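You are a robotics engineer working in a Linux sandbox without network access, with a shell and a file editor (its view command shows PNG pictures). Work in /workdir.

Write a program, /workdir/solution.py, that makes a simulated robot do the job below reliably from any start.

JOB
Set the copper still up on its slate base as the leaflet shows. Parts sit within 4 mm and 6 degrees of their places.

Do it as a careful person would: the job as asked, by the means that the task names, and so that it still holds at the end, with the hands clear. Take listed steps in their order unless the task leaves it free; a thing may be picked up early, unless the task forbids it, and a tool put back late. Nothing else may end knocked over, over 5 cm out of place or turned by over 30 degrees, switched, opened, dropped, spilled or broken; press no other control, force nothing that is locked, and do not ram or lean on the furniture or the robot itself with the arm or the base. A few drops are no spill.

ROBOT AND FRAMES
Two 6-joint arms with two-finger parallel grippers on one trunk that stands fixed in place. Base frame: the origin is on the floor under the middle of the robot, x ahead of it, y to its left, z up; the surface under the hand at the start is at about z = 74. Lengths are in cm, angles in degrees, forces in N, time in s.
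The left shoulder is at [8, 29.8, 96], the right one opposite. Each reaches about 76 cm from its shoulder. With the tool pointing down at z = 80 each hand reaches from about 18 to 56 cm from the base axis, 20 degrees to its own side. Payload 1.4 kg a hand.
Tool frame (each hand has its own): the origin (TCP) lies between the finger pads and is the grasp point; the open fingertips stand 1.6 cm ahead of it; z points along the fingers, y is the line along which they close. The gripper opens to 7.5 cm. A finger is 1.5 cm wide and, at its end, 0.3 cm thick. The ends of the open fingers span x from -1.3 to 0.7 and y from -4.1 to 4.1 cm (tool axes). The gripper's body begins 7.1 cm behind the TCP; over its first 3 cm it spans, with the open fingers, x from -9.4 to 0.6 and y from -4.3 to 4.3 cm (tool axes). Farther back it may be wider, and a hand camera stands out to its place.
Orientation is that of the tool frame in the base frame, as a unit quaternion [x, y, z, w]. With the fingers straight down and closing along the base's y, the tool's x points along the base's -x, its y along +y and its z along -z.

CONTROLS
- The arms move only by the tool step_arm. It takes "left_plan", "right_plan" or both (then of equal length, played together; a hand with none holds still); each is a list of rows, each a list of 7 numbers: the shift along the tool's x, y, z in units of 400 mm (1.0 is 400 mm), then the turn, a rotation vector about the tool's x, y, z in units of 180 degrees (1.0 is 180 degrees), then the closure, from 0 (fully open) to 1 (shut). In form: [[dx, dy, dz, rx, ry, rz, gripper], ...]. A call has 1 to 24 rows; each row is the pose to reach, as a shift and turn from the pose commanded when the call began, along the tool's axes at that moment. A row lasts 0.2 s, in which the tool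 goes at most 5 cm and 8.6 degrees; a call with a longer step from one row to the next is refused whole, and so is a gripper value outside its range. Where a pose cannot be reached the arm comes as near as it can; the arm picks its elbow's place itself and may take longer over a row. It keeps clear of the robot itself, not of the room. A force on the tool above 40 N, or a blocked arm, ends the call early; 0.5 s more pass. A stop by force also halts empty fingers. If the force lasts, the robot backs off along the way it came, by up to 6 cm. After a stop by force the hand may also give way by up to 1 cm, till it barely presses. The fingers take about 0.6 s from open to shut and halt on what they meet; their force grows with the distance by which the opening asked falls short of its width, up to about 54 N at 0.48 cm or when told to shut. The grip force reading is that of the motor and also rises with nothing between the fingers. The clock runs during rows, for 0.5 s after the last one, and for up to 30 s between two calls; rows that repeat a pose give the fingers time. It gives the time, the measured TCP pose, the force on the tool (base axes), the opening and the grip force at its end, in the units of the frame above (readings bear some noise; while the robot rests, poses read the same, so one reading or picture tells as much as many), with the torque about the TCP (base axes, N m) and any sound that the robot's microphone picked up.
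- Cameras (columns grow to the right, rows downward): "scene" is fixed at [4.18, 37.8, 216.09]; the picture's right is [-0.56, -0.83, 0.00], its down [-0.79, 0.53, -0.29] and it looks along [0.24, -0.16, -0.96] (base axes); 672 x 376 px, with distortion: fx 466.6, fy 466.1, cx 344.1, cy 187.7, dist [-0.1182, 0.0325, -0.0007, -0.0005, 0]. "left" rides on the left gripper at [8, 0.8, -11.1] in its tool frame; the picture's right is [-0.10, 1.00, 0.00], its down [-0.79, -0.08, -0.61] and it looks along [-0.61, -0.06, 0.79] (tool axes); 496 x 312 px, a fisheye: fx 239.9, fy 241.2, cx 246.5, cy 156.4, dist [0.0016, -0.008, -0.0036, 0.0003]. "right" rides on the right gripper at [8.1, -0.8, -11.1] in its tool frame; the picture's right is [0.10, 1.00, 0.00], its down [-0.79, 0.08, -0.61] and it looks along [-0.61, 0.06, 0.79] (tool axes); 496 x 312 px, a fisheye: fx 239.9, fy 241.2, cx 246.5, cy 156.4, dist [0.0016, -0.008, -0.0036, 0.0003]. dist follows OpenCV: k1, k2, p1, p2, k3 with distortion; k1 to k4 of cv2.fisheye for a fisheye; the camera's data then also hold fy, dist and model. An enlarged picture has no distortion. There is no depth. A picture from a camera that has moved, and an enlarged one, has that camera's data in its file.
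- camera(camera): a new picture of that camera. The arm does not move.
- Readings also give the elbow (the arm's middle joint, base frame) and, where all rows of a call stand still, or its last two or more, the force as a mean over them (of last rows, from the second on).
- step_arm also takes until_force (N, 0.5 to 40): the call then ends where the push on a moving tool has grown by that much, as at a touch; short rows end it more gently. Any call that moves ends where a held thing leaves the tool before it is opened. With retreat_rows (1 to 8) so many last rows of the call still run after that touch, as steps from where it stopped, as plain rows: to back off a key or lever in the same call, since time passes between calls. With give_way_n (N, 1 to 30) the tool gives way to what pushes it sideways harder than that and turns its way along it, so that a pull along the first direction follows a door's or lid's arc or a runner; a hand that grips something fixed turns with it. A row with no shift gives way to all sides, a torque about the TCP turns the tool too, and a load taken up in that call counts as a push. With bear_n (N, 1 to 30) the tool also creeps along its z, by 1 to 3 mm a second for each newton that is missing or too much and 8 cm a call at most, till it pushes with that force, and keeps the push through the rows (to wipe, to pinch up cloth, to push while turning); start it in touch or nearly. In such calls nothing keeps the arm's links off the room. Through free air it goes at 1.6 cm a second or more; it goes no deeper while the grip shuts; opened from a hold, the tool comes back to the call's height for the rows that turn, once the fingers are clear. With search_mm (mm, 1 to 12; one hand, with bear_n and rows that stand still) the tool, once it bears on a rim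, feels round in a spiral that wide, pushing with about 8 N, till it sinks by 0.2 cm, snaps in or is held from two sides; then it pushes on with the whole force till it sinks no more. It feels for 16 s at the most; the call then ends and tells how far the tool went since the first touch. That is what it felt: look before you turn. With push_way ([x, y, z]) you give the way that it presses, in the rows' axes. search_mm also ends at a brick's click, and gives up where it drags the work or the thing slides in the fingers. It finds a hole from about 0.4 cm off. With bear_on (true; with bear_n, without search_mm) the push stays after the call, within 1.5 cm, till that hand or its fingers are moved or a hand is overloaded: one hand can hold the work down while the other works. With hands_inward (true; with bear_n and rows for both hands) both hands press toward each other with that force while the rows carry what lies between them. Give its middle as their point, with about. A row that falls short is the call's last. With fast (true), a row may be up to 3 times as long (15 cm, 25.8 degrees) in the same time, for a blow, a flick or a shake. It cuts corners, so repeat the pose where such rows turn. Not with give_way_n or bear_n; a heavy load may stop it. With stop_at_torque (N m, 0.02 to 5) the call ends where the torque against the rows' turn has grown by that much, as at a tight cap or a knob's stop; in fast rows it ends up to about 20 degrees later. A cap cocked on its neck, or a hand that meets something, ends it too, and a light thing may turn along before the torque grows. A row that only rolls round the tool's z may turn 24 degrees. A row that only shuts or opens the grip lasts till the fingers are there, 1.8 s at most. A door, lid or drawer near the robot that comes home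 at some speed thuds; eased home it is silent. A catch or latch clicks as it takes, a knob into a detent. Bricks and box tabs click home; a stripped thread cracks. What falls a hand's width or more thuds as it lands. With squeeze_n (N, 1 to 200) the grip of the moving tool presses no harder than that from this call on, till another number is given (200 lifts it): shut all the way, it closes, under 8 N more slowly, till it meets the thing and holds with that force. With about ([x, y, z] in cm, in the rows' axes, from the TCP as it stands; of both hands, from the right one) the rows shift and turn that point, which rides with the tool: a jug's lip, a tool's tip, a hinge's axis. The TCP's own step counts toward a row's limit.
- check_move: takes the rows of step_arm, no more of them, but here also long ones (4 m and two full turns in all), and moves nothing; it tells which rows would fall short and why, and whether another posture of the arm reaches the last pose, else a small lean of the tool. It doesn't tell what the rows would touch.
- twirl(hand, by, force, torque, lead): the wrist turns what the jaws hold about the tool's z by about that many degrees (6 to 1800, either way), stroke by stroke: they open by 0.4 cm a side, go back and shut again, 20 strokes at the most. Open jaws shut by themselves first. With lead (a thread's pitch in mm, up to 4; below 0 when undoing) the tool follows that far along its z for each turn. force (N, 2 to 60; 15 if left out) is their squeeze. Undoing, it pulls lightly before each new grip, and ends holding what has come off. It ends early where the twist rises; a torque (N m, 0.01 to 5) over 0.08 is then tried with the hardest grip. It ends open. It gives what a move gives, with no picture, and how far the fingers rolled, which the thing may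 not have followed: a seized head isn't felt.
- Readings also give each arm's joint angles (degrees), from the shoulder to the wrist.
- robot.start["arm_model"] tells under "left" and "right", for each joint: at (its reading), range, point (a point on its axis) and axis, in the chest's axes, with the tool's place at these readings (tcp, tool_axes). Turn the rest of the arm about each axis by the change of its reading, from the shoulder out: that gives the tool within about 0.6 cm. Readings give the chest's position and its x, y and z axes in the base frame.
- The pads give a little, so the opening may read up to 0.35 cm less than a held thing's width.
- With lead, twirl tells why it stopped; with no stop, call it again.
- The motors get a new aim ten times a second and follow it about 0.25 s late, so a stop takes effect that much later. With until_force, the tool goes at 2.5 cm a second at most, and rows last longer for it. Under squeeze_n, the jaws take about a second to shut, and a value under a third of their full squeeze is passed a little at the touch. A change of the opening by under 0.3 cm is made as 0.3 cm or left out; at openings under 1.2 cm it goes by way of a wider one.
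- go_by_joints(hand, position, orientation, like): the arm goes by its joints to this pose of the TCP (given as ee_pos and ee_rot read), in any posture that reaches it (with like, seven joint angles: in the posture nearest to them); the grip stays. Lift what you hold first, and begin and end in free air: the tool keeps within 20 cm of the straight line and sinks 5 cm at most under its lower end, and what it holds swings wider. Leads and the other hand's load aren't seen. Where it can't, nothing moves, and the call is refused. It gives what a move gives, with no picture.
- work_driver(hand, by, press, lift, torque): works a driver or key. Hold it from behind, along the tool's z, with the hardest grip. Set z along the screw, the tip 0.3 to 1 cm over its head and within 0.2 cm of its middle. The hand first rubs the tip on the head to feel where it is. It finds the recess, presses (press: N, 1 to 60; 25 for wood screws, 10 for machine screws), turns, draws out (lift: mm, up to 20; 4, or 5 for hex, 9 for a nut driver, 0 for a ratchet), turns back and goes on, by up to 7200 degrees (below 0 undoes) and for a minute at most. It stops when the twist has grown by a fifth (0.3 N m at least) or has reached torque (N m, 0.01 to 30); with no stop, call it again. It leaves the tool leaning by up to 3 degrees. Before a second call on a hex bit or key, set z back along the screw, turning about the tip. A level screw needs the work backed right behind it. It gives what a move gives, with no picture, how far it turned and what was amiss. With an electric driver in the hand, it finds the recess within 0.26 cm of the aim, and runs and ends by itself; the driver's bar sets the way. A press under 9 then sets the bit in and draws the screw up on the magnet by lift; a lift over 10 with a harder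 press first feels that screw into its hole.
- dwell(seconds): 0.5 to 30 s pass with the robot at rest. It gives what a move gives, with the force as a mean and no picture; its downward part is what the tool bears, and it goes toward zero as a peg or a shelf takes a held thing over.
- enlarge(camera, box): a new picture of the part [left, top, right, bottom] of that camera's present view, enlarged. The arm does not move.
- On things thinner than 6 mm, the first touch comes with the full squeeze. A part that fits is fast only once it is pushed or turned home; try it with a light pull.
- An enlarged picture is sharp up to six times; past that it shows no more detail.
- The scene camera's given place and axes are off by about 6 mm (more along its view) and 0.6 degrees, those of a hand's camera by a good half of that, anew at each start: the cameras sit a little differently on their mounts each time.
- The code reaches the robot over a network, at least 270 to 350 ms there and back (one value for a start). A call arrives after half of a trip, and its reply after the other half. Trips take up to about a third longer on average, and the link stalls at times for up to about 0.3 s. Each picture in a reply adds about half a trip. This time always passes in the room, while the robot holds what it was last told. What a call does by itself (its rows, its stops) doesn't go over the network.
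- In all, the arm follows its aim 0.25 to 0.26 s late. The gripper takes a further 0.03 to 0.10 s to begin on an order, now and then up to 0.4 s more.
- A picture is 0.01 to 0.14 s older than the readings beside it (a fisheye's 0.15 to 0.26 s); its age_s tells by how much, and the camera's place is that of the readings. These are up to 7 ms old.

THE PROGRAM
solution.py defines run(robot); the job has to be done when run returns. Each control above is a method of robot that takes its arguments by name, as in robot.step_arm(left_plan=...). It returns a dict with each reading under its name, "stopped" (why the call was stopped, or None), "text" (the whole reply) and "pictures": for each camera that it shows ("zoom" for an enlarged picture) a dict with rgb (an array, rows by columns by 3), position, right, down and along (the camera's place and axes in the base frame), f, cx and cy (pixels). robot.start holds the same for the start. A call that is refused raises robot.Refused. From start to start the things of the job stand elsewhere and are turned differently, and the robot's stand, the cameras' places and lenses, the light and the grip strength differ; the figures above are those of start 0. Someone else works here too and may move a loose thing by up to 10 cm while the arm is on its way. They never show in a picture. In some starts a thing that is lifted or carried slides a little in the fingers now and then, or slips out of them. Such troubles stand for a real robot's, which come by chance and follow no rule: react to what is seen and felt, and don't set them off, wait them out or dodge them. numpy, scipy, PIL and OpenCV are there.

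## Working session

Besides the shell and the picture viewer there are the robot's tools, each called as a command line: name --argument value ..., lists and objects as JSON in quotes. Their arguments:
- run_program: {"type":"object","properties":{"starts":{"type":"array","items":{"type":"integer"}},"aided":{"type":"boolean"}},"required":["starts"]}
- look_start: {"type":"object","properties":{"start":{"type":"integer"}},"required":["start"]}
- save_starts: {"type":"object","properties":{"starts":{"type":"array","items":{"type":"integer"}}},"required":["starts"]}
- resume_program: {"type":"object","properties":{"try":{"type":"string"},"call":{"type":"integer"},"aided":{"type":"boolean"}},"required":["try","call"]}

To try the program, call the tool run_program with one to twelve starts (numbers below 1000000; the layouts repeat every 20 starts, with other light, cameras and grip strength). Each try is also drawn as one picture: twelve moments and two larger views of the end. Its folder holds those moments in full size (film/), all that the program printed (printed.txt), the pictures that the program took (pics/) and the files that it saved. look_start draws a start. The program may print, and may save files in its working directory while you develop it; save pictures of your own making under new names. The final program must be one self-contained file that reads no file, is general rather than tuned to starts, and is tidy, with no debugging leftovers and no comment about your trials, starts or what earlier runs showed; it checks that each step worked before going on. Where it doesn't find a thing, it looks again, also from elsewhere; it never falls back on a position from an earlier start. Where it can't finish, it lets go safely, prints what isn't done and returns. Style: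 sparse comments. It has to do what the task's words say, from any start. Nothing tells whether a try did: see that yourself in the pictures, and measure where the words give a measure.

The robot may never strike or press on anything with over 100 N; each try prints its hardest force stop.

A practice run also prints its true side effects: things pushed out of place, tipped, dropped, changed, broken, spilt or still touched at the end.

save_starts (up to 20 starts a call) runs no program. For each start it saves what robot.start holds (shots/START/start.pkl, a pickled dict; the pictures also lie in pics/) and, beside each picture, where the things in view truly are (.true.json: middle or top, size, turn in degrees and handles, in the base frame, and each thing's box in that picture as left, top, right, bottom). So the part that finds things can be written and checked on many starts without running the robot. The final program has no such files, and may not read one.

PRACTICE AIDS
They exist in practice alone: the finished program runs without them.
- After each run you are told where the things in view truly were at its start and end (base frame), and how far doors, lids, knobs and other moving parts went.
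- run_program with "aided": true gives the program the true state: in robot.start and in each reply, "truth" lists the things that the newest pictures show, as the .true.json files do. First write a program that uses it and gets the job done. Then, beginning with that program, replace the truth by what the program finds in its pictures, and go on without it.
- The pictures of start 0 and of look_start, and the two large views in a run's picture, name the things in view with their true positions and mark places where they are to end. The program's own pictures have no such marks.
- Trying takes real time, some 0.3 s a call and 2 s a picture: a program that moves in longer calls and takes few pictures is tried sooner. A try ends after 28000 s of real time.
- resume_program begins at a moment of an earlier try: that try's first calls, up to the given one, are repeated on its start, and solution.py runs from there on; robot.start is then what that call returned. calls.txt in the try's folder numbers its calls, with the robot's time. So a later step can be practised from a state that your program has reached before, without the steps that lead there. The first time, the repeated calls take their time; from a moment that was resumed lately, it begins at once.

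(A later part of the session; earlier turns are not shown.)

View /workdir/dev/ov0.png

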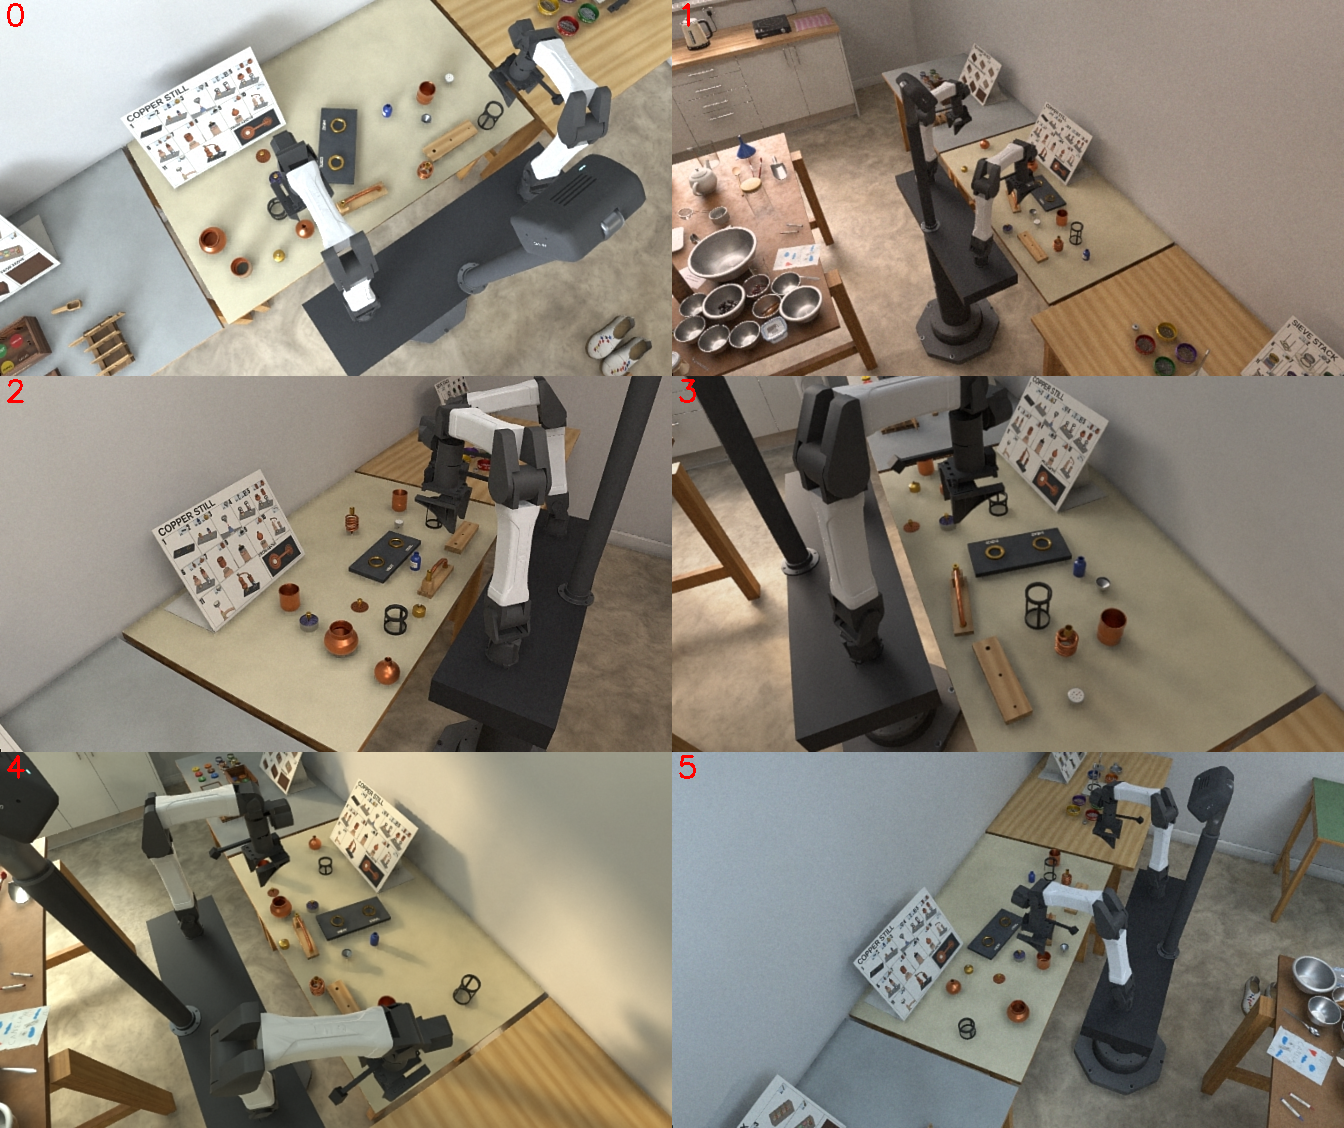

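View /workdir/dev/ov1.png

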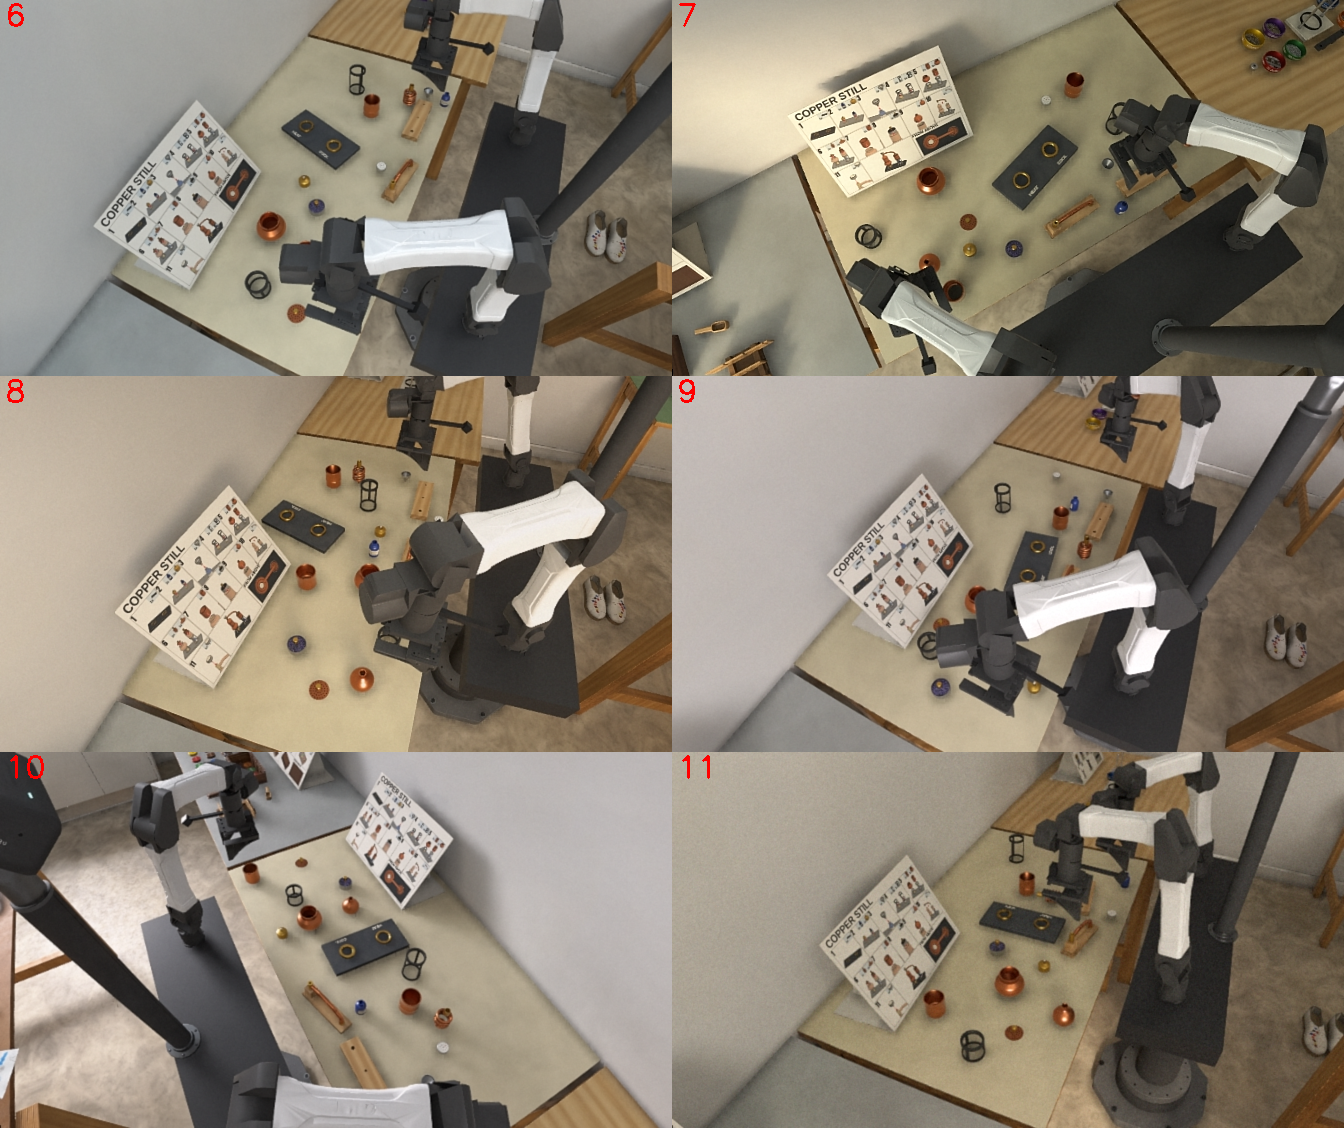

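View /workdir/dev/ov2.png

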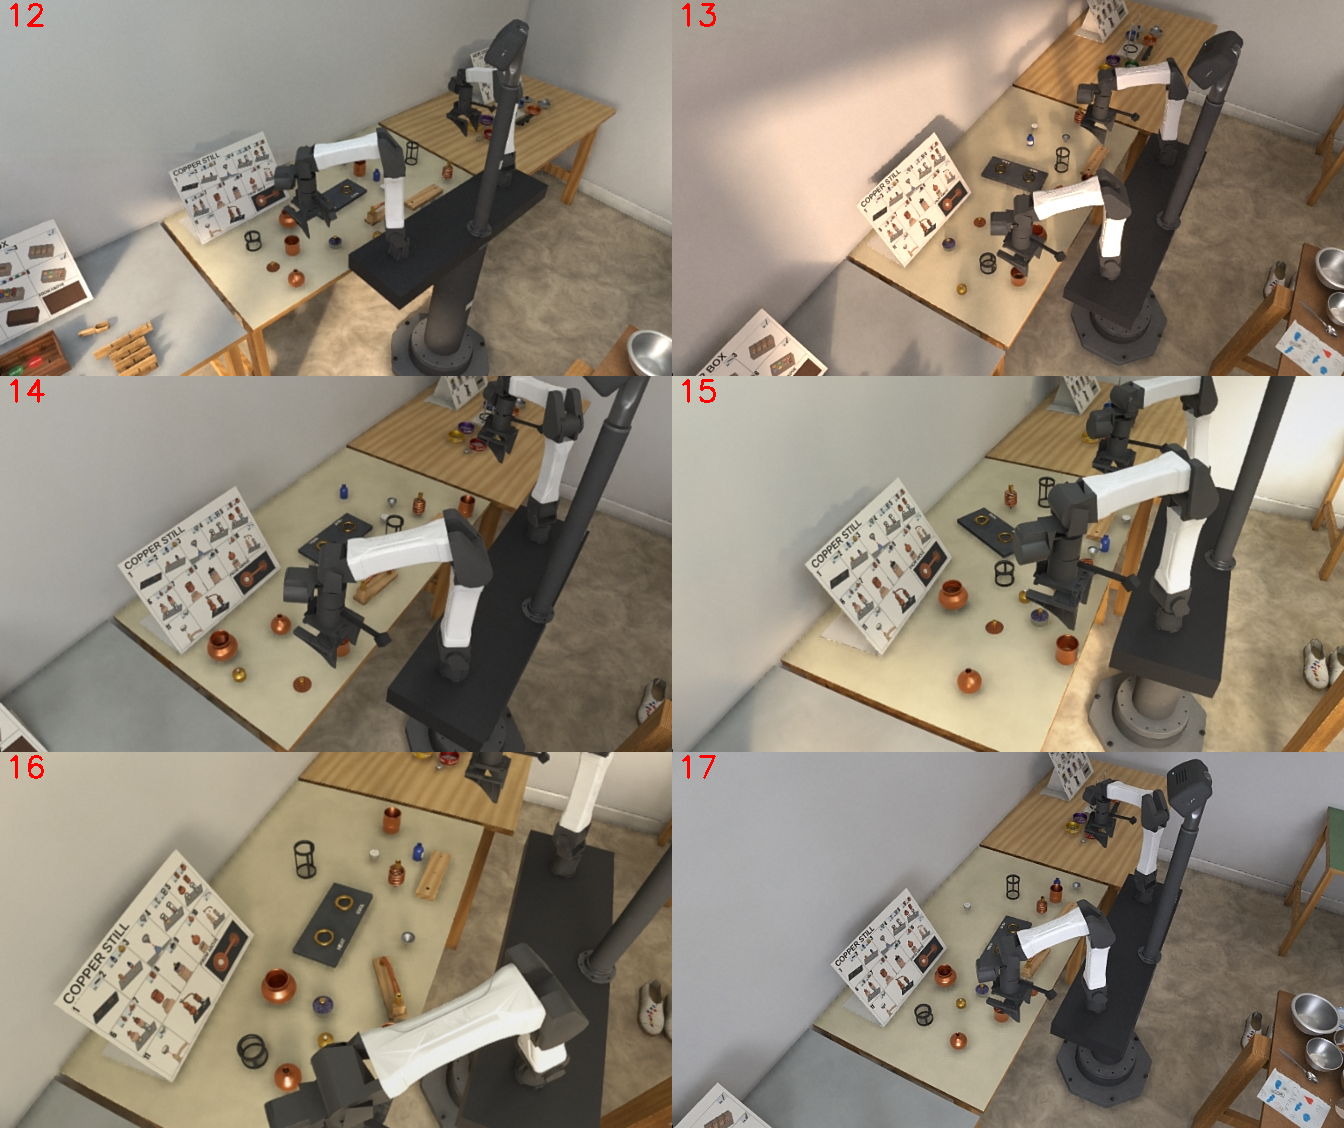

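View /workdir/dev/ov3.png

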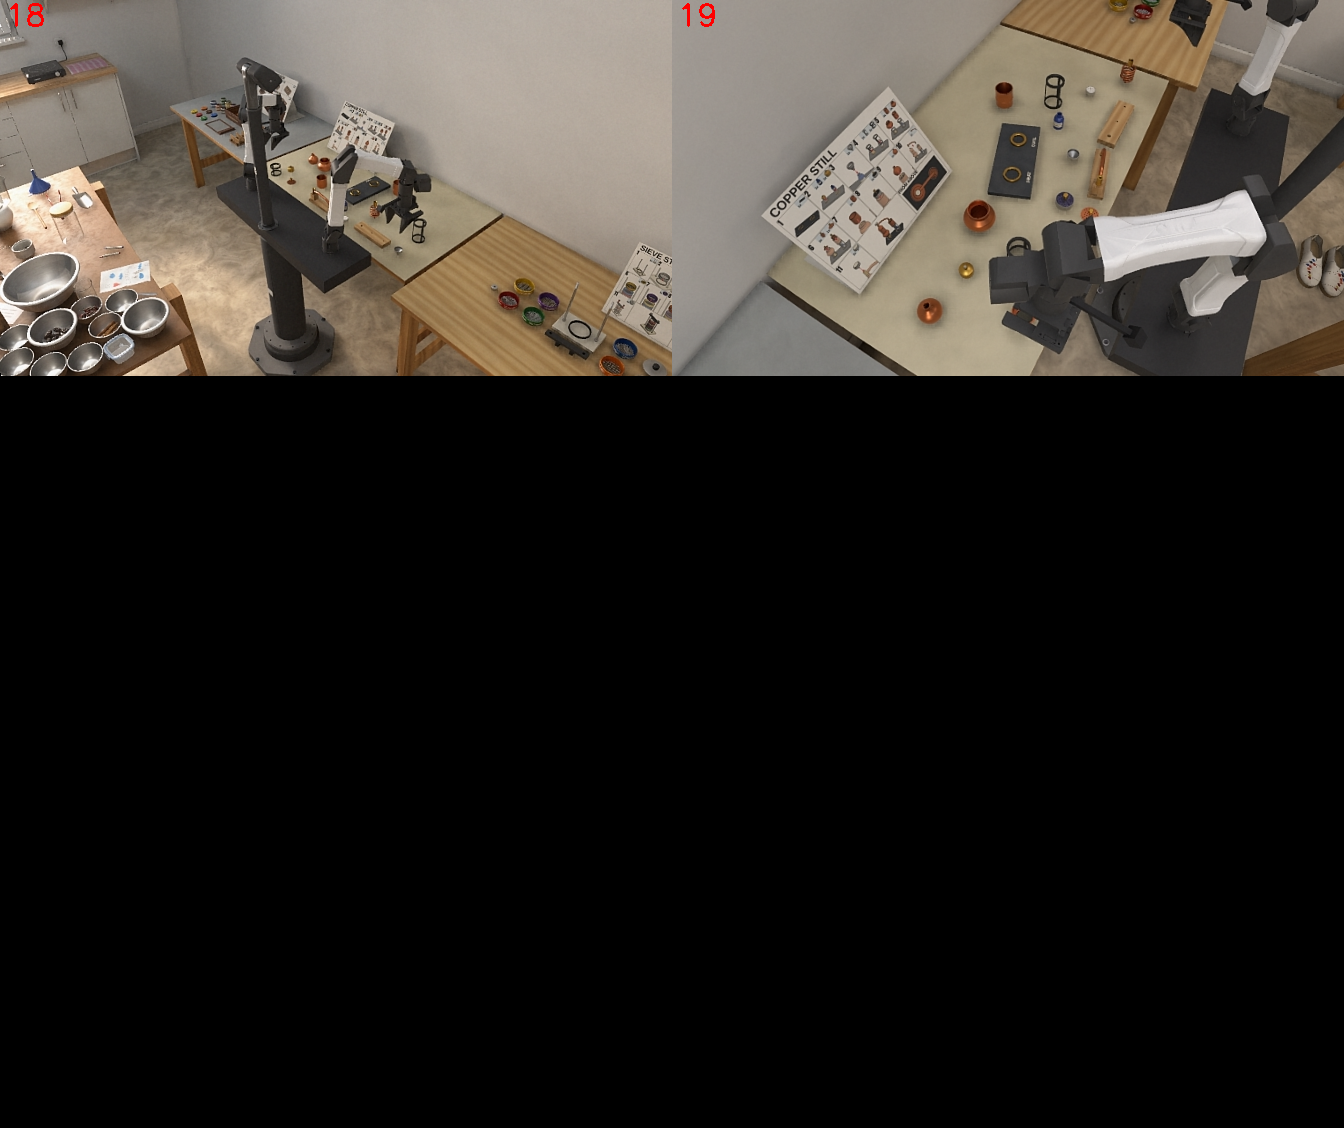

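```bash
cd /workdir; cat > dev/t.py <<'EOF'
import json
for s in range(20):
    d={}
    for c in ('scene','left','right'):
        for t in json.load(open(f'shots/{s}/pics/000_{c}.true.json'))['things']:
            d[t['name']]=t
    for n,t in d.items():
        if t['tilt']!=0 or n=='pipe rest' or set(t)-{'name','centre','size','yaw','tilt','foot_top_z','box'}: print(s,t)
EOF
python3 dev/t.py; python3 - <<'EOF'
import pickle
st=pickle.load(open('/workdir/shots/0/start.pkl','rb'))
print(st.keys()); print(st['arm_model'])
for s in range(20):
    st=pickle.load(open(f'/workdir/shots/{s}/start.pkl','rb'))
    print(s,[(c,{k:v for k,v in p.items() if k in('f','cx','cy','fy','dist')}) for c,p in st['pictures'].items() if c!='right'])
EOF
which gcc g++ cc clang; python3 -V; python3 -c "
import pkgutil
print([m.name for m in pkgutil.iter_modules() if 'site-packages' in str(m.module_finder) or 'dist-packages' in str(m.module_finder)])"; lscpu | head -30
```

```text
3 {'name': 'pipe rest', 'centre': [27.7, -18.2, 76.3], 'size': [17.0, 4.4, 4.7], 'yaw': -103.0, 'tilt': 0, 'foot_top_z': [74.0, 78.7], 'box': [154, 5, 275, 66]}
4 {'name': 'pipe rest', 'centre': [39.5, 15.9, 76.3], 'size': [17.0, 4.4, 4.7], 'yaw': -96.0, 'tilt': 0, 'foot_top_z': [74.0, 78.7], 'box': [451, 141, 494, 178]}
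11 {'name': 'cooling coil', 'centre': [51.2, -9.6, 76.3], 'size': [4.7, 4.7, 9.8], 'yaw': 98.0, 'tilt': 90, 'foot_top_z': [73.0, 79.7], 'box': [207, 160, 235, 199]}
11 {'name': 'pipe rest', 'centre': [35.7, 6.6, 76.3], 'size': [17.0, 4.4, 4.7], 'yaw': -102.0, 'tilt': 0, 'foot_top_z': [74.0, 78.7], 'box': [265, 80, 368, 130]}
dict_keys(['stopped', 'text', 't', 'left_ee_pos', 'left_ee_rot', 'left_contact_force', 'left_torque', 'left_width', 'left_grasp_force', 'left_joint angles', 'left_elbow', 'right_ee_pos', 'right_ee_rot', 'right_contact_force', 'right_torque', 'right_width', 'right_grasp_force', 'right_joint angles', 'right_elbow', 'chest position', 'chest axes', 'pictures', 'arm_model'])
{'left': {'at': [4.83, 9.45, 0.0, 87.76, 82.1, 90.76, 4.71], 'range': [[-148.0, 173.0], [-88.0, 118.0], [0.0, 0.0], [2.0, 175.0], [-88.0, 88.0], [2.0, 178.0], [-118.0, 118.0]], 'point': [[6.0, 30.0, -4.09], [7.99, 29.83, 0.0], [7.99, 29.83, 0.0], [12.31, 29.46, 26.04], [37.28, 27.35, 28.92], [41.3, 27.01, 21.57], [37.42, 27.39, 17.99]], 'axis': [[0.0, 0.0, -1.0], [0.0843, 0.9964, 0.0], [0.0, 0.0, 0.0], [0.0843, 0.9964, 0.0], [0.0843, 0.9964, 0.0], [0.9964, -0.0843, 0.0121], [-0.0132, -0.0122, 0.9998]], 'slides': [False, False, False, False, False, False, False], 'tcp': [33.19, 27.56, 4.84], 'tool_axes': [[-0.9999, 0.0021, -0.0132], [0.002, 0.9999, 0.0122], [0.0132, 0.0122, -0.9998]]}, 'right': {'at': [-21.82, 6.14, 0.0, 102.92, 70.93, 90.71, -21.54], 'range': [[-148.0, 173.0], [-88.0, 118.0], [0.0, 0.0], [2.0, 175.0], [-88.0, 88.0], [2.0, 178.0], [-118.0, 118.0]], 'point': [[6.0, -30.0, -4.09], [7.86, -30.74, 0.0], [7.86, -30.74, 0.0], [10.48, -31.79, 26.25], [33.8, -41.13, 23.92], [37.46, -42.6, 16.52], [33.78, -41.17, 12.99]], 'axis': [[0.0, 0.0, 1.0], [0.3717, 0.9283, 0.0], [0.0, 0.0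, 0.0], [0.3717, 0.9283, 0.0], [0.3717, 0.9283, 0.0], [-0.9283, 0.3717, -0.0001], [-0.0044, -0.0115, -0.9999]], 'slides': [False, False, False, False, False, False, False], 'tcp': [29.32, -41.3, -0.09], 'tool_axes': [[-1.0, 0.005, 0.0044], [0.0049, 0.9999, -0.0115], [-0.0044, -0.0115, -0.9999]]}}
0 [('scene', {'f': 466.6, 'cx': 344.1, 'cy': 187.7, 'fy': 466.1, 'dist': array([-0.1182,  0.0325, -0.0007, -0.0005,  0.    ])}), ('left', {'f': 239.9, 'cx': 246.5, 'cy': 156.4, 'fy': 241.2, 'dist': array([ 0.0016, -0.008 , -0.0036,  0.0003])})]
1 [('scene', {'f': 466.6, 'cx': 344.1, 'cy': 187.7, 'fy': 466.1, 'dist': array([-0.1182,  0.0325, -0.0007, -0.0005,  0.    ])}), ('left', {'f': 239.9, 'cx': 246.5, 'cy': 156.4, 'fy': 241.2, 'dist': array([ 0.0016, -0.008 , -0.0036,  0.0003])})]
2 [('scene', {'f': 466.6, 'cx': 344.1, 'cy': 187.7, 'fy': 466.1, 'dist': array([-0.1182,  0.0325, -0.0007, -0.0005,  0.    ])}), ('left', {'f': 239.9, 'cx': 246.5, 'cy': 156.4, 'fy': 241.2, 'dist': array([ 0.0016, -0.008 , -0.0036,  0.0003])})]
3 [('scene', {'f': 401.2, 'cx': 344.1, 'cy': 187.7, 'fy': 400.8, 'dist': array([-0.1182,  0.0325, -0.0007, -0.0005,  0.    ])}), ('left', {'f': 239.9, 'cx': 246.5, 'cy': 156.4, 'fy': 241.2, 'dist': array([ 0.0016, -0.008 , -0.0036,  0.0003])})]
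4 [('scene', {'f': 319.8, 'cx': 344.1, 'cy': 187.7, 'fy': 319.4, 'dist': array([-0.1182,  0.0325, -0.0007, -0.0005,  0.    ])}), ('left', {'f': 239.9, 'cx': 246.5, 'cy': 156.4, 'fy': 241.2, 'dist': array([ 0.0016, -0.008 , -0.0036,  0.0003])})]
5 [('scene', {'f': 466.6, 'cx': 344.1, 'cy': 187.7, 'fy': 466.1, 'dist': array([-0.1182,  0.0325, -0.0007, -0.0005,  0.    ])}), ('left', {'f': 239.9, 'cx': 246.5, 'cy': 156.4, 'fy': 241.2, 'dist': array([ 0.0016, -0.008 , -0.0036,  0.0003])})]
6 [('scene', {'f': 369.3, 'cx': 344.1, 'cy': 187.7, 'fy': 368.9, 'dist': array([-0.1182,  0.0325, -0.0007, -0.0005,  0.    ])}), ('left', {'f': 239.9, 'cx': 246.5, 'cy': 156.4, 'fy': 241.2, 'dist': array([ 0.0016, -0.008 , -0.0036,  0.0003])})]
7 [('scene', {'f': 397.7, 'cx': 344.1, 'cy': 187.7, 'fy': 397.3, 'dist': array([-0.1182,  0.0325, -0.0007, -0.0005,  0.    ])}), ('left', {'f': 239.9, 'cx': 246.5, 'cy': 156.4, 'fy': 241.2, 'dist': array([ 0.0016, -0.008 , -0.0036,  0.0003])})]
8 [('scene', {'f': 362.6, 'cx': 344.1, 'cy': 187.7, 'fy': 362.2, 'dist': array([-0.1182,  0.0325, -0.0007, -0.0005,  0.    ])}), ('left', {'f': 239.9, 'cx': 246.5, 'cy': 156.4, 'fy': 241.2, 'dist': array([ 0.0016, -0.008 , -0.0036,  0.0003])})]
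9 [('scene', {'f': 359.2, 'cx': 344.1, 'cy': 187.7, 'fy': 358.8, 'dist': array([-0.1182,  0.0325, -0.0007, -0.0005,  0.    ])}), ('left', {'f': 239.9, 'cx': 246.5, 'cy': 156.4, 'fy': 241.2, 'dist': array([ 0.0016, -0.008 , -0.0036,  0.0003])})]
10 [('scene', {'f': 364.8, 'cx': 344.1, 'cy': 187.7, 'fy': 364.4, 'dist': array([-0.1182,  0.0325, -0.0007, -0.0005,  0.    ])}), ('left', {'f': 239.9, 'cx': 246.5, 'cy': 156.4, 'fy': 241.2, 'dist': array([ 0.0016, -0.008 , -0.0036,  0.0003])})]
11 [('scene', {'f': 466.6, 'cx': 344.1, 'cy': 187.7, 'fy': 466.1, 'dist': array([-0.1182,  0.0325, -0.0007, -0.0005,  0.    ])}), ('left', {'f': 239.9, 'cx': 246.5, 'cy': 156.4, 'fy': 241.2, 'dist': array([ 0.0016, -0.008 , -0.0036,  0.0003])})]
12 [('scene', {'f': 466.6, 'cx': 344.1, 'cy': 187.7, 'fy': 466.1, 'dist': array([-0.1182,  0.0325, -0.0007, -0.0005,  0.    ])}), ('left', {'f': 239.9, 'cx': 246.5, 'cy': 156.4, 'fy': 241.2, 'dist': array([ 0.0016, -0.008 , -0.0036,  0.0003])})]
13 [('scene', {'f': 466.6, 'cx': 344.1, 'cy': 187.7, 'fy': 466.1, 'dist': array([-0.1182,  0.0325, -0.0007, -0.0005,  0.    ])}), ('left', {'f': 239.9, 'cx': 246.5, 'cy': 156.4, 'fy': 241.2, 'dist': array([ 0.0016, -0.008 , -0.0036,  0.0003])})]
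14 [('scene', {'f': 466.6, 'cx': 344.1, 'cy': 187.7, 'fy': 466.1, 'dist': array([-0.1182,  0.0325, -0.0007, -0.0005,  0.    ])}), ('left', {'f': 239.9, 'cx': 246.5, 'cy': 156.4, 'fy': 241.2, 'dist': array([ 0.0016, -0.008 , -0.0036,  0.0003])})]
15 [('scene', {'f': 466.6, 'cx': 344.1, 'cy': 187.7, 'fy': 466.1, 'dist': array([-0.1182,  0.0325, -0.0007, -0.0005,  0.    ])}), ('left', {'f': 239.9, 'cx': 246.5, 'cy': 156.4, 'fy': 241.2, 'dist': array([ 0.0016, -0.008 , -0.0036,  0.0003])})]
16 [('scene', {'f': 439.4, 'cx': 344.1, 'cy': 187.7, 'fy': 439.0, 'dist': array([-0.1182,  0.0325, -0.0007, -0.0005,  0.    ])}), ('left', {'f': 239.9, 'cx': 246.5, 'cy': 156.4, 'fy': 241.2, 'dist': array([ 0.0016, -0.008 , -0.0036,  0.0003])})]
17 [('scene', {'f': 466.6, 'cx': 344.1, 'cy': 187.7, 'fy': 466.1, 'dist': array([-0.1182,  0.0325, -0.0007, -0.0005,  0.    ])}), ('left', {'f': 239.9, 'cx': 246.5, 'cy': 156.4, 'fy': 241.2, 'dist': array([ 0.0016, -0.008 , -0.0036,  0.0003])})]
18 [('scene', {'f': 466.6, 'cx': 344.1, 'cy': 187.7, 'fy': 466.1, 'dist': array([-0.1182,  0.0325, -0.0007, -0.0005,  0.    ])}), ('left', {'f': 239.9, 'cx': 246.5, 'cy': 156.4, 'fy': 241.2, 'dist': array([ 0.0016, -0.008 , -0.0036,  0.0003])})]
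19 [('scene', {'f': 396.8, 'cx': 344.1, 'cy': 187.7, 'fy': 396.3, 'dist': array([-0.1182,  0.0325, -0.0007, -0.0005,  0.    ])}), ('left', {'f': 239.9, 'cx': 246.5, 'cy': 156.4, 'fy': 241.2, 'dist': array([ 0.0016, -0.008 , -0.0036,  0.0003])})]
Python 3.13.15
['OpenGL', 'PIL', 'absl', 'etils', 'fsspec', 'glfw', 'importlib_resources', 'mujoco', 'numpy', 'scipy', 'typing_extensions', 'zipp']which: no gcc in (/usr/local/sbin:/usr/local/bin:/usr/sbin:/usr/bin:/sbin:/bin)
which: no g++ in (/usr/local/sbin:/usr/local/bin:/usr/sbin:/usr/bin:/sbin:/bin)
which: no cc in (/usr/local/sbin:/usr/local/bin:/usr/sbin:/usr/bin:/sbin:/bin)
which: no clang in (/usr/local/sbin:/usr/local/bin:/usr/sbin:/usr/bin:/sbin:/bin)
bash: lscpu: command not found
```

look_start --start 3

```text
t: 0.0
left_ee_pos: [27.94, 43.88, 100.04]
left_ee_rot: [-0.003, 1.0, 0.005, 0.0]
left_contact_force: [0.4, -0.1, -0.8]
left_torque: [0.0, -0.03, 0.04]
left_width: 7.5
left_grasp_force: 0.0
left_joint angles: [-27.5, 5.5, 0.0, 94.2, 80.0, 90.5, -27.1]
left_elbow: [10.0, 32.08, 122.3]
right_ee_pos: [29.85, -14.72, 100.97]
right_ee_rot: [-0.002, 1.0, 0.004, 0.001]
right_contact_force: [0.5, 0.3, -0.5]
right_torque: [-0.04, 0.04, -0.03]
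right_width: 7.5
right_grasp_force: 0.1
right_joint angles: [28.2, 10.9, 0.0, 85.9, 83.0, 89.6, 27.9]
right_elbow: [12.21, -26.69, 121.88]
chest position: [-0.0, 0.01, 96.01]
chest axes: [[1.0, 0.0004, 0.0], [-0.0004, 1.0, 0.0], [0.0, 0.0, 1.0]]
pictures: runs/003_start3/pics/000_scene.png, runs/003_start3/pics/000_right.png, runs/003_start3/pics/000_left.png
```

View /workdir/runs/003_start3/pics/000_scene.png

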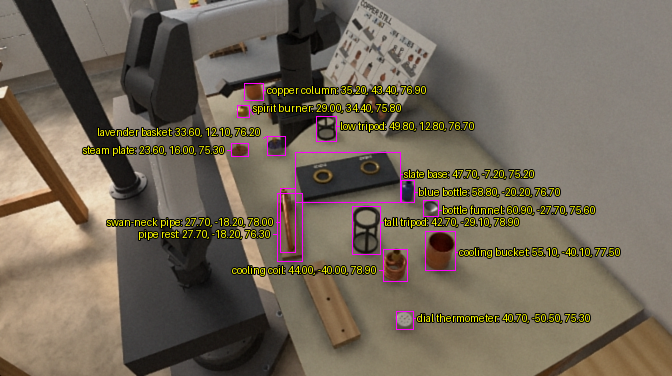

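```bash
cd /workdir; cat > solution.py <<'EOF'
import numpy as np, pickle
def run(robot):
    for x in (125,165,205,240):
        for y in (45,85,125,155):
            r = robot.enlarge(camera="scene", box=[x-20,y-5,x+60,y+40])
    r = robot.enlarge(camera="left", box=[200,100,300,160])
    print({k:v for k,v in r["pictures"]["zoom"].items() if k!='rgb'}, r["pictures"]["zoom"]['rgb'].shape, r.keys())
    r = robot.enlarge(camera="left", box=[0,0,496,312])
    print({k:v for k,v in r["pictures"]["zoom"].items() if k!='rgb'}, r["pictures"]["zoom"]['rgb'].shape, r.keys())
    r = robot.enlarge(camera="left", box=[340,30,440,160])
    print({k:v for k,v in r["pictures"]["zoom"].items() if k!='rgb'}, r["pictures"]["zoom"]['rgb'].shape, r.keys())
    r = robot.camera(camera="left")
    print(r.keys(), r['text'])
    r = robot.step_arm(left_plan=[[0,0,0,0,0,0,0]])
    print(r.keys(), r['text'], r['pictures'].keys())
    r = robot.dwell(seconds=0.5)
    print(r.keys(), r['text'], r['pictures'].keys())
    r = robot.check_move(left_plan=[[-1,0,0,0,0,0,0]])
    print(r)
EOF
```

```text
(no output)
```

run_program --starts '[0]' --aided true

```text
start 0: the program ran to its end; ended at 12 s after 23 calls; force stops 0; side effects: none; picture: runs/004_start0/film.png
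truly, at the start (base frame, cm): slate base middle [53.5, 6.7, 75.2], turned 143.0 degrees; spirit burner middle [33.3, 41.5, 75.8], turned -35.0 degrees; low tripod middle [45.6, 34.0, 76.7], turned 91.0 degrees; copper pot middle [48.3, 55.9, 77.3], turned -78.0 degrees; steam plate middle [64.3, 28.6, 75.3], turned -153.0 degrees; copper column middle [36.1, 52.7, 76.9], turned 178.0 degrees; lavender basket middle [54.5, 29.1, 76.2], turned 83.0 degrees; copper dome middle [35.8, 30.5, 76.9], turned 87.0 degrees; blue bottle middle [54.1, -13.7, 76.7], turned 143.0 degrees; bottle funnel middle [44.2, -22.4, 75.6], turned 10.0 degrees; tall tripod middle [32.8, -39.9, 78.9], turned 75.0 degrees; cooling bucket middle [51.6, -27.7, 77.5], turned 74.0 degrees; cooling coil middle [29.8, -10.6, 78.9], turned 115.0 degrees; swan-neck pipe middle [34.3, 10.6, 78.0], turned -97.0 degrees; dial thermometer middle [52.3, -38.7, 75.3], turned -81.0 degrees; parts block middle [34.0, -25.0, 75.0], turned -90.0 degrees
truly, at the end (base frame, cm): slate base middle [53.5, 6.7, 75.2], turned 143.0 degrees; spirit burner middle [33.3, 41.5, 75.8], turned -35.0 degrees; low tripod middle [45.6, 34.0, 76.7], turned 91.0 degrees; copper pot middle [48.3, 55.9, 77.3], turned -78.0 degrees; steam plate middle [64.3, 28.6, 75.3], turned -153.0 degrees; copper column middle [36.1, 52.7, 76.9], turned 178.0 degrees; lavender basket middle [54.5, 29.1, 76.2], turned 83.0 degrees; copper dome middle [35.8, 30.5, 76.9], turned 87.0 degrees; blue bottle middle [54.1, -13.7, 76.7], turned 143.0 degrees; bottle funnel middle [44.2, -22.4, 75.6], turned 10.0 degrees; tall tripod middle [32.8, -39.9, 78.9], turned 75.0 degrees; cooling bucket middle [51.6, -27.7, 77.5], turned 74.0 degrees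; cooling coil middle [29.8, -10.6, 78.9], turned 115.0 degrees; swan-neck pipe middle [34.3, 10.6, 78.0], turned -97.0 degrees; dial thermometer middle [52.3, -38.7, 75.3], turned -81.0 degrees; parts block middle [34.0, -25.0, 75.0], turned -90.0 degrees
rt: row 1 (row 1: joint 4 at its end (1 is at the shoulder); short by 32.8 cm and 0.0 degrees; no clear posture reaches the last pose from here)', 'left hand would fall short': 'row 1 (row 1: joint 4 at its end (1 is at the shoulder); short by 32.8 cm and 0.0 degrees; no clear posture reaches the last pose from here)', 'truth': [{'name': 'slate base', 'centre': [53.5, 6.7, 75.2], 'size': [26.0, 12.0, 2.5], 'yaw': 143.0, 'tilt': 0, 'foot_top_z': [74.0, 76.5]}, {'name': 'spirit burner', 'centre': [33.3, 41.5, 75.8], 'size': [3.6, 3.6, 3.6], 'yaw': -35.0, 'tilt': 0, 'foot_top_z': [74.0, 77.6]}, {'name': 'low tripod', 'centre': [45.6, 34.0, 76.7], 'size': [5.9, 5.9, 5.4], 'yaw': 91.0, 'tilt': 0, 'foot_top_z': [74.0, 79.4]}, {'name': 'copper pot', 'centre': [48.3, 55.9, 77.3], 'size': [8.6, 8.6, 6.6], 'yaw': -78.0, 'tilt': 0, 'foot_top_z': [74.0, 80.6]}, {'name': 'steam plate', 'centre': [64.3, 28.6, 75.3], 'size': [4.9, 4.9, 2.7], 'yaw': -153.0, 'tilt': 0, 'foot_top_z': [74.0, 76.7]}, {'name': 'copper column', 'centre': [36.1, 52.7, 76.9], 'size': [5.7, 5.7, 5.8], 'yaw': 178.0, 'tilt': 0, 'foot_top_z': [74.0, 79.8]}, {'name': 'lavender basket', 'centre': [54.5, 29.1, 76.2], 'size': [4.9, 4.9, 4.5], 'yaw': 83.0, 'tilt': 0, 'foot_top_z': [74.0, 78.5]}, {'name': 'copper dome', 'centre': [35.8, 30.5, 76.9], 'size': [5.9, 5.9, 5.8], 'yaw': 87.0, 'tilt': 0, 'foot_top_z': [74.0, 79.8]}, {'name': 'blue bottle', 'centre': [54.1, -13.7, 76.7], 'size': [3.2, 3.2, 5.5], 'yaw': 143.0, 'tilt': 0, 'foot_top_z': [74.0, 79.5]}, {'name': 'bottle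 funnel', 'centre': [44.2, -22.4, 75.6], 'size': [3.7, 3.7, 3.3], 'yaw': 10.0, 'tilt': 0, 'foot_top_z': [74.0, 77.3]}, {'name': 'tall tripod', 'centre': [32.8, -39.9, 78.9], 'size': [5.9, 5.9, 9.8], 'yaw': 75.0, 'tilt': 0, 'foot_top_z': [74.0, 83.8]}, {'name': 'cooling bucket', 'centre': [51.6, -27.7, 77.5], 'size': [5.7, 5.7, 7.0], 'yaw': 74.0, 'tilt': 0, 'foot_top_z': [74.0, 81.0]}, {'name': 'cooling coil', 'centre': [29.8, -10.6, 78.9], 'size': [4.7, 4.7, 9.8], 'yaw': 115.0, 'tilt': 0, 'foot_top_z': [74.0, 83.8]}, {'name': 'swan-neck pipe', 'centre': [34.3, 10.6, 78.0], 'size': [14.7, 1.7, 7.2], 'yaw': -97.0, 'tilt': 0, 'foot_top_z': [74.4, 81.6]}, {'name': 'dial thermometer', 'centre': [52.3, -38.7, 75.3], 'size': [3.2, 3.2, 2.7], 'yaw': -81.0, 'tilt': 0, 'foot_top_z': [74.0, 76.7]}, {'name': 'parts block', 'centre': [34.0, -25.0, 75.0], 'size': [19.0, 5.6, 2.0], 'yaw': -90.0, 'tilt': 0, 'foot_top_z': [74.0, 76.0]}], 'pictures': {}}
```

```bash
cd /workdir; cut -c1-900 runs/004_start0/printed.txt; cat runs/004_start0/calls.txt | tail -8; cat > dev/leaf.py <<'EOF'
import json,cv2,numpy as np,glob
# mosaic of the leaflet, rectified
def load(p):
    j=json.load(open(p[:-4]+'.json')); return cv2.imread(p),j
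im0,j0=load('runs/002_start0/pics/001_zoom.png')
c=np.float32([[139,196],[467,26],[555,216],[280,373]])
n=np.float32([[(u-j0['cx'])/j0['f'],(v-j0['cy'])/j0['f']] for u,v in c])
W,H=1500,1060
Hm=cv2.getPerspectiveTransform(n,np.float32([[0,0],[W,0],[W,H],[0,H]]))
acc=np.zeros((H,W,3));w=np.zeros((H,W))
for p in sorted(glob.glob('runs/004_start0/pics/*zoom.png'))[:16]:
    im,j=load(p)
    K=np.array([[j['f'],0,j['cx']],[0,j['f'],j['cy']],[0,0,1]])
    M=Hm@np.linalg.inv(K)
    m=cv2.warpPerspective(np.ones(im.shape[:2],np.float32),M,(W,H))>0.999
    acc+=cv2.warpPerspective(im,M,(W,H),flags=cv2.INTER_CUBIC)*m[...,None];w+=m
o=(acc/np.maximum(w,1)[...,None]).astype(np.uint8)
cv2.imwrite('dev/leaf.png',o)
EOF
python3 dev/leaf.py
```

```text
{'position': array([ 25.06,  28.2 , 111.83]), 'right': array([0.0987, 0.995 , 0.0145]), 'down': array([ 0.7782, -0.0863,  0.6221]), 'along': array([ 0.6203, -0.0501, -0.7828]), 'f': 1150.5, 'cx': 230.2, 'cy': 378.4, 'age_s': 0.19} (496, 496, 3) dict_keys(['stopped', 'text', '4.80 times; it has an f, cx and cy of its own', 'truth', 'pictures'])
{'position': array([ 25.06,  28.2 , 111.83]), 'right': array([0.0987, 0.995 , 0.0145]), 'down': array([ 0.7782, -0.0863,  0.6221]), 'along': array([ 0.6203, -0.0501, -0.7828]), 'f': 115.6, 'cx': 247.8, 'cy': 247.8, 'age_s': 0.207} (496, 496, 3) dict_keys(['stopped', 'text', '0.48 times; it has an f, cx and cy of its own', 'truth', 'pictures'])
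{'position': array([ 25.06,  28.2 , 111.83]), 'right': array([0.0987, 0.995 , 0.0145]), 'down': array([ 0.7782, -0.0863,  0.6221]), 'along': array([ 0.6203, -0.0501, -0.7828]), 'f': 609.3, 'cx': -250.2, 'cy': 484.2, 'age_s': 0.181} (496, 496, 3) dict_keys(['stopped', 'text', '2.54 times; it has an f, cx and cy of its own', 'truth', 'pictures'])
dict_keys(['stopped', 'text', 'taken', 'truth', 'pictures']) taken
dict_keys(['stopped', 'text', 't', 'left_ee_pos', 'left_ee_rot', 'left_contact_force', 'left_mean force', 'left_torque', 'left_width', 'left_grasp_force', 'left_joint angles', 'left_elbow', 'right_ee_pos', 'right_ee_rot', 'right_contact_force', 'right_mean force', 'right_torque', 'right_width', 'right_grasp_force', 'right_joint angles', 'right_elbow', "left joints allow a turn about the tool's z of", 'chest position', 'chest axes', 'truth', 'pictures']) t: 10.4
left_ee_pos: [33.2, 27.58, 100.86]
left_ee_rot: [0.001, 1.0, 0.006, 0.007]
left_contact_force: [0.3, 0.4, 0.6]
left_mean force: [0.03, 0.26, -0.25]
left_torque: [-0.01, 0.03, 0.03]
left_width: 7.49
left_grasp_force: 0.1
left_joint angles: [4.8, 9.4, 0.0, 87.8, 82.1, 90.8, 4.7]
left_elbow: [12.29, 29.5, 122.0]
right_ee_pos: [29.31, -41.31, 95.92]
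right_ee_rot: [0.003, 1.0, -0.006, -0.003]
right_contact_force: [-0.5, -0.2, -0.5]
right_mean force: [0.04, 0.11, 0.04]
right_torque: [-0.04, 0.01, 0.0]
right_width: 7.49
right_grasp_force: 0.1
right_joint angles: [-21.8, 6.1, 0.0, 102.9, 70.9, 90.7, -21.5]
right_elbow: [10.51, -31.79, 122.21]
left joints allow a turn about the tool's z of: [130.0, -120.0]
chest position: [0.02, -0.03, 96.0]
chest axes: [[1.0, 0.0, 0.0], [0.0, 1.0, 0.0], [0.0, 0.0, 1.0]] dict_keys([])
dict_keys(['stopped', 'text', 't', 'left_ee_pos', 'left_ee_rot', 'left_contact_force', 'left_mean force', 'left_torque', 'left_width', 'left_grasp_force', 'left_joint angles', 'left_elbow', 'right_ee_pos', 'right_ee_rot', 'right_contact_force', 'right_mean force', 'right_torque', 'right_width', 'right_grasp_force', 'right_joint angles', 'right_elbow', 'chest position', 'chest axes', 'truth', 'pictures']) t: 11.7
left_ee_pos: [33.2, 27.58, 100.86]
left_ee_rot: [0.001, 1.0, 0.006, 0.007]
left_contact_force: [0.2, 0.1, -0.1]
left_mean force: [0.03, 0.15, -0.09]
left_torque: [-0.06, -0.03, 0.0]
left_width: 7.49
left_grasp_force: 0.0
left_joint angles: [4.8, 9.4, 0.0, 87.8, 82.1, 90.8, 4.7]
left_elbow: [12.29, 29.5, 122.0]
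right_ee_pos: [29.31, -41.31, 95.92]
right_ee_rot: [0.003, 1.0, -0.006, -0.003]
right_contact_force: [0.4, -0.7, -0.1]
right_mean force: [0.08, -0.33, 0.13]
right_torque: [-0.01, 0.0, 0.0]
right_width: 7.49
right_grasp_force: 0.1
right_joint angles: [-21.8, 6.1, 0.0, 102.9, 70.9, 90.7, -21.5]
right_elbow: [10.51, -31.79, 122.21]
chest position: [0.02, -0.03, 96.0]
chest axes: [[1.0, 0.0, 0.0], [0.0, 1.0, 0.0], [0.0, 0.0, 1.0]] dict_keys([])
{'stopped': None, 'text': 'left hand would fall short: row 1 (row 1: joint 4 at its end (1 is at the shoulder); short by 32.8 cm and 0.0 degrees; no clear posture reaches the last pose from here)', 'left hand would fall short': 'row 1 (row 1: joint 4 at its end (1 is at the shoulder); short by 32.8 cm and 0.0 degrees; no clear posture reaches the last pose from here)', 'truth': [{'name': 'slate base', 'centre': [53.5, 6.7, 75.2], 'size': [26.0, 12.0, 2.5], 'yaw': 143.0, 'tilt': 0, 'foot_top_z': [74.0, 76.5]}, {'name': 'spirit burner', 'centre': [33.3, 41.5, 75.8], 'size': [3.6, 3.6, 3.6], 'yaw': -35.0, 'tilt': 0, 'foot_top_z': [74.0, 77.6]}, {'name': 'low tripod', 'centre': [45.6, 34.0, 76.7], 'size': [5.9, 5.9, 5.4], 'yaw': 91.0, 'tilt': 0, 'foot_top_z': [74.0, 79.4]}, {'name': 'copper pot', 'centre': [48.3, 55.9, 77.3], 'size': [8.6, 8.6, 6.6], 'yaw': -78.0, 'tilt': 0, 'foot_top_z': [7
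16 7.4 s enlarge
17 7.8 s enlarge
18 8.3 s enlarge
19 8.7 s enlarge
20 9.2 s camera
21 10.4 s step_arm
22 11.7 s dwell
23 12.0 s check_move
```

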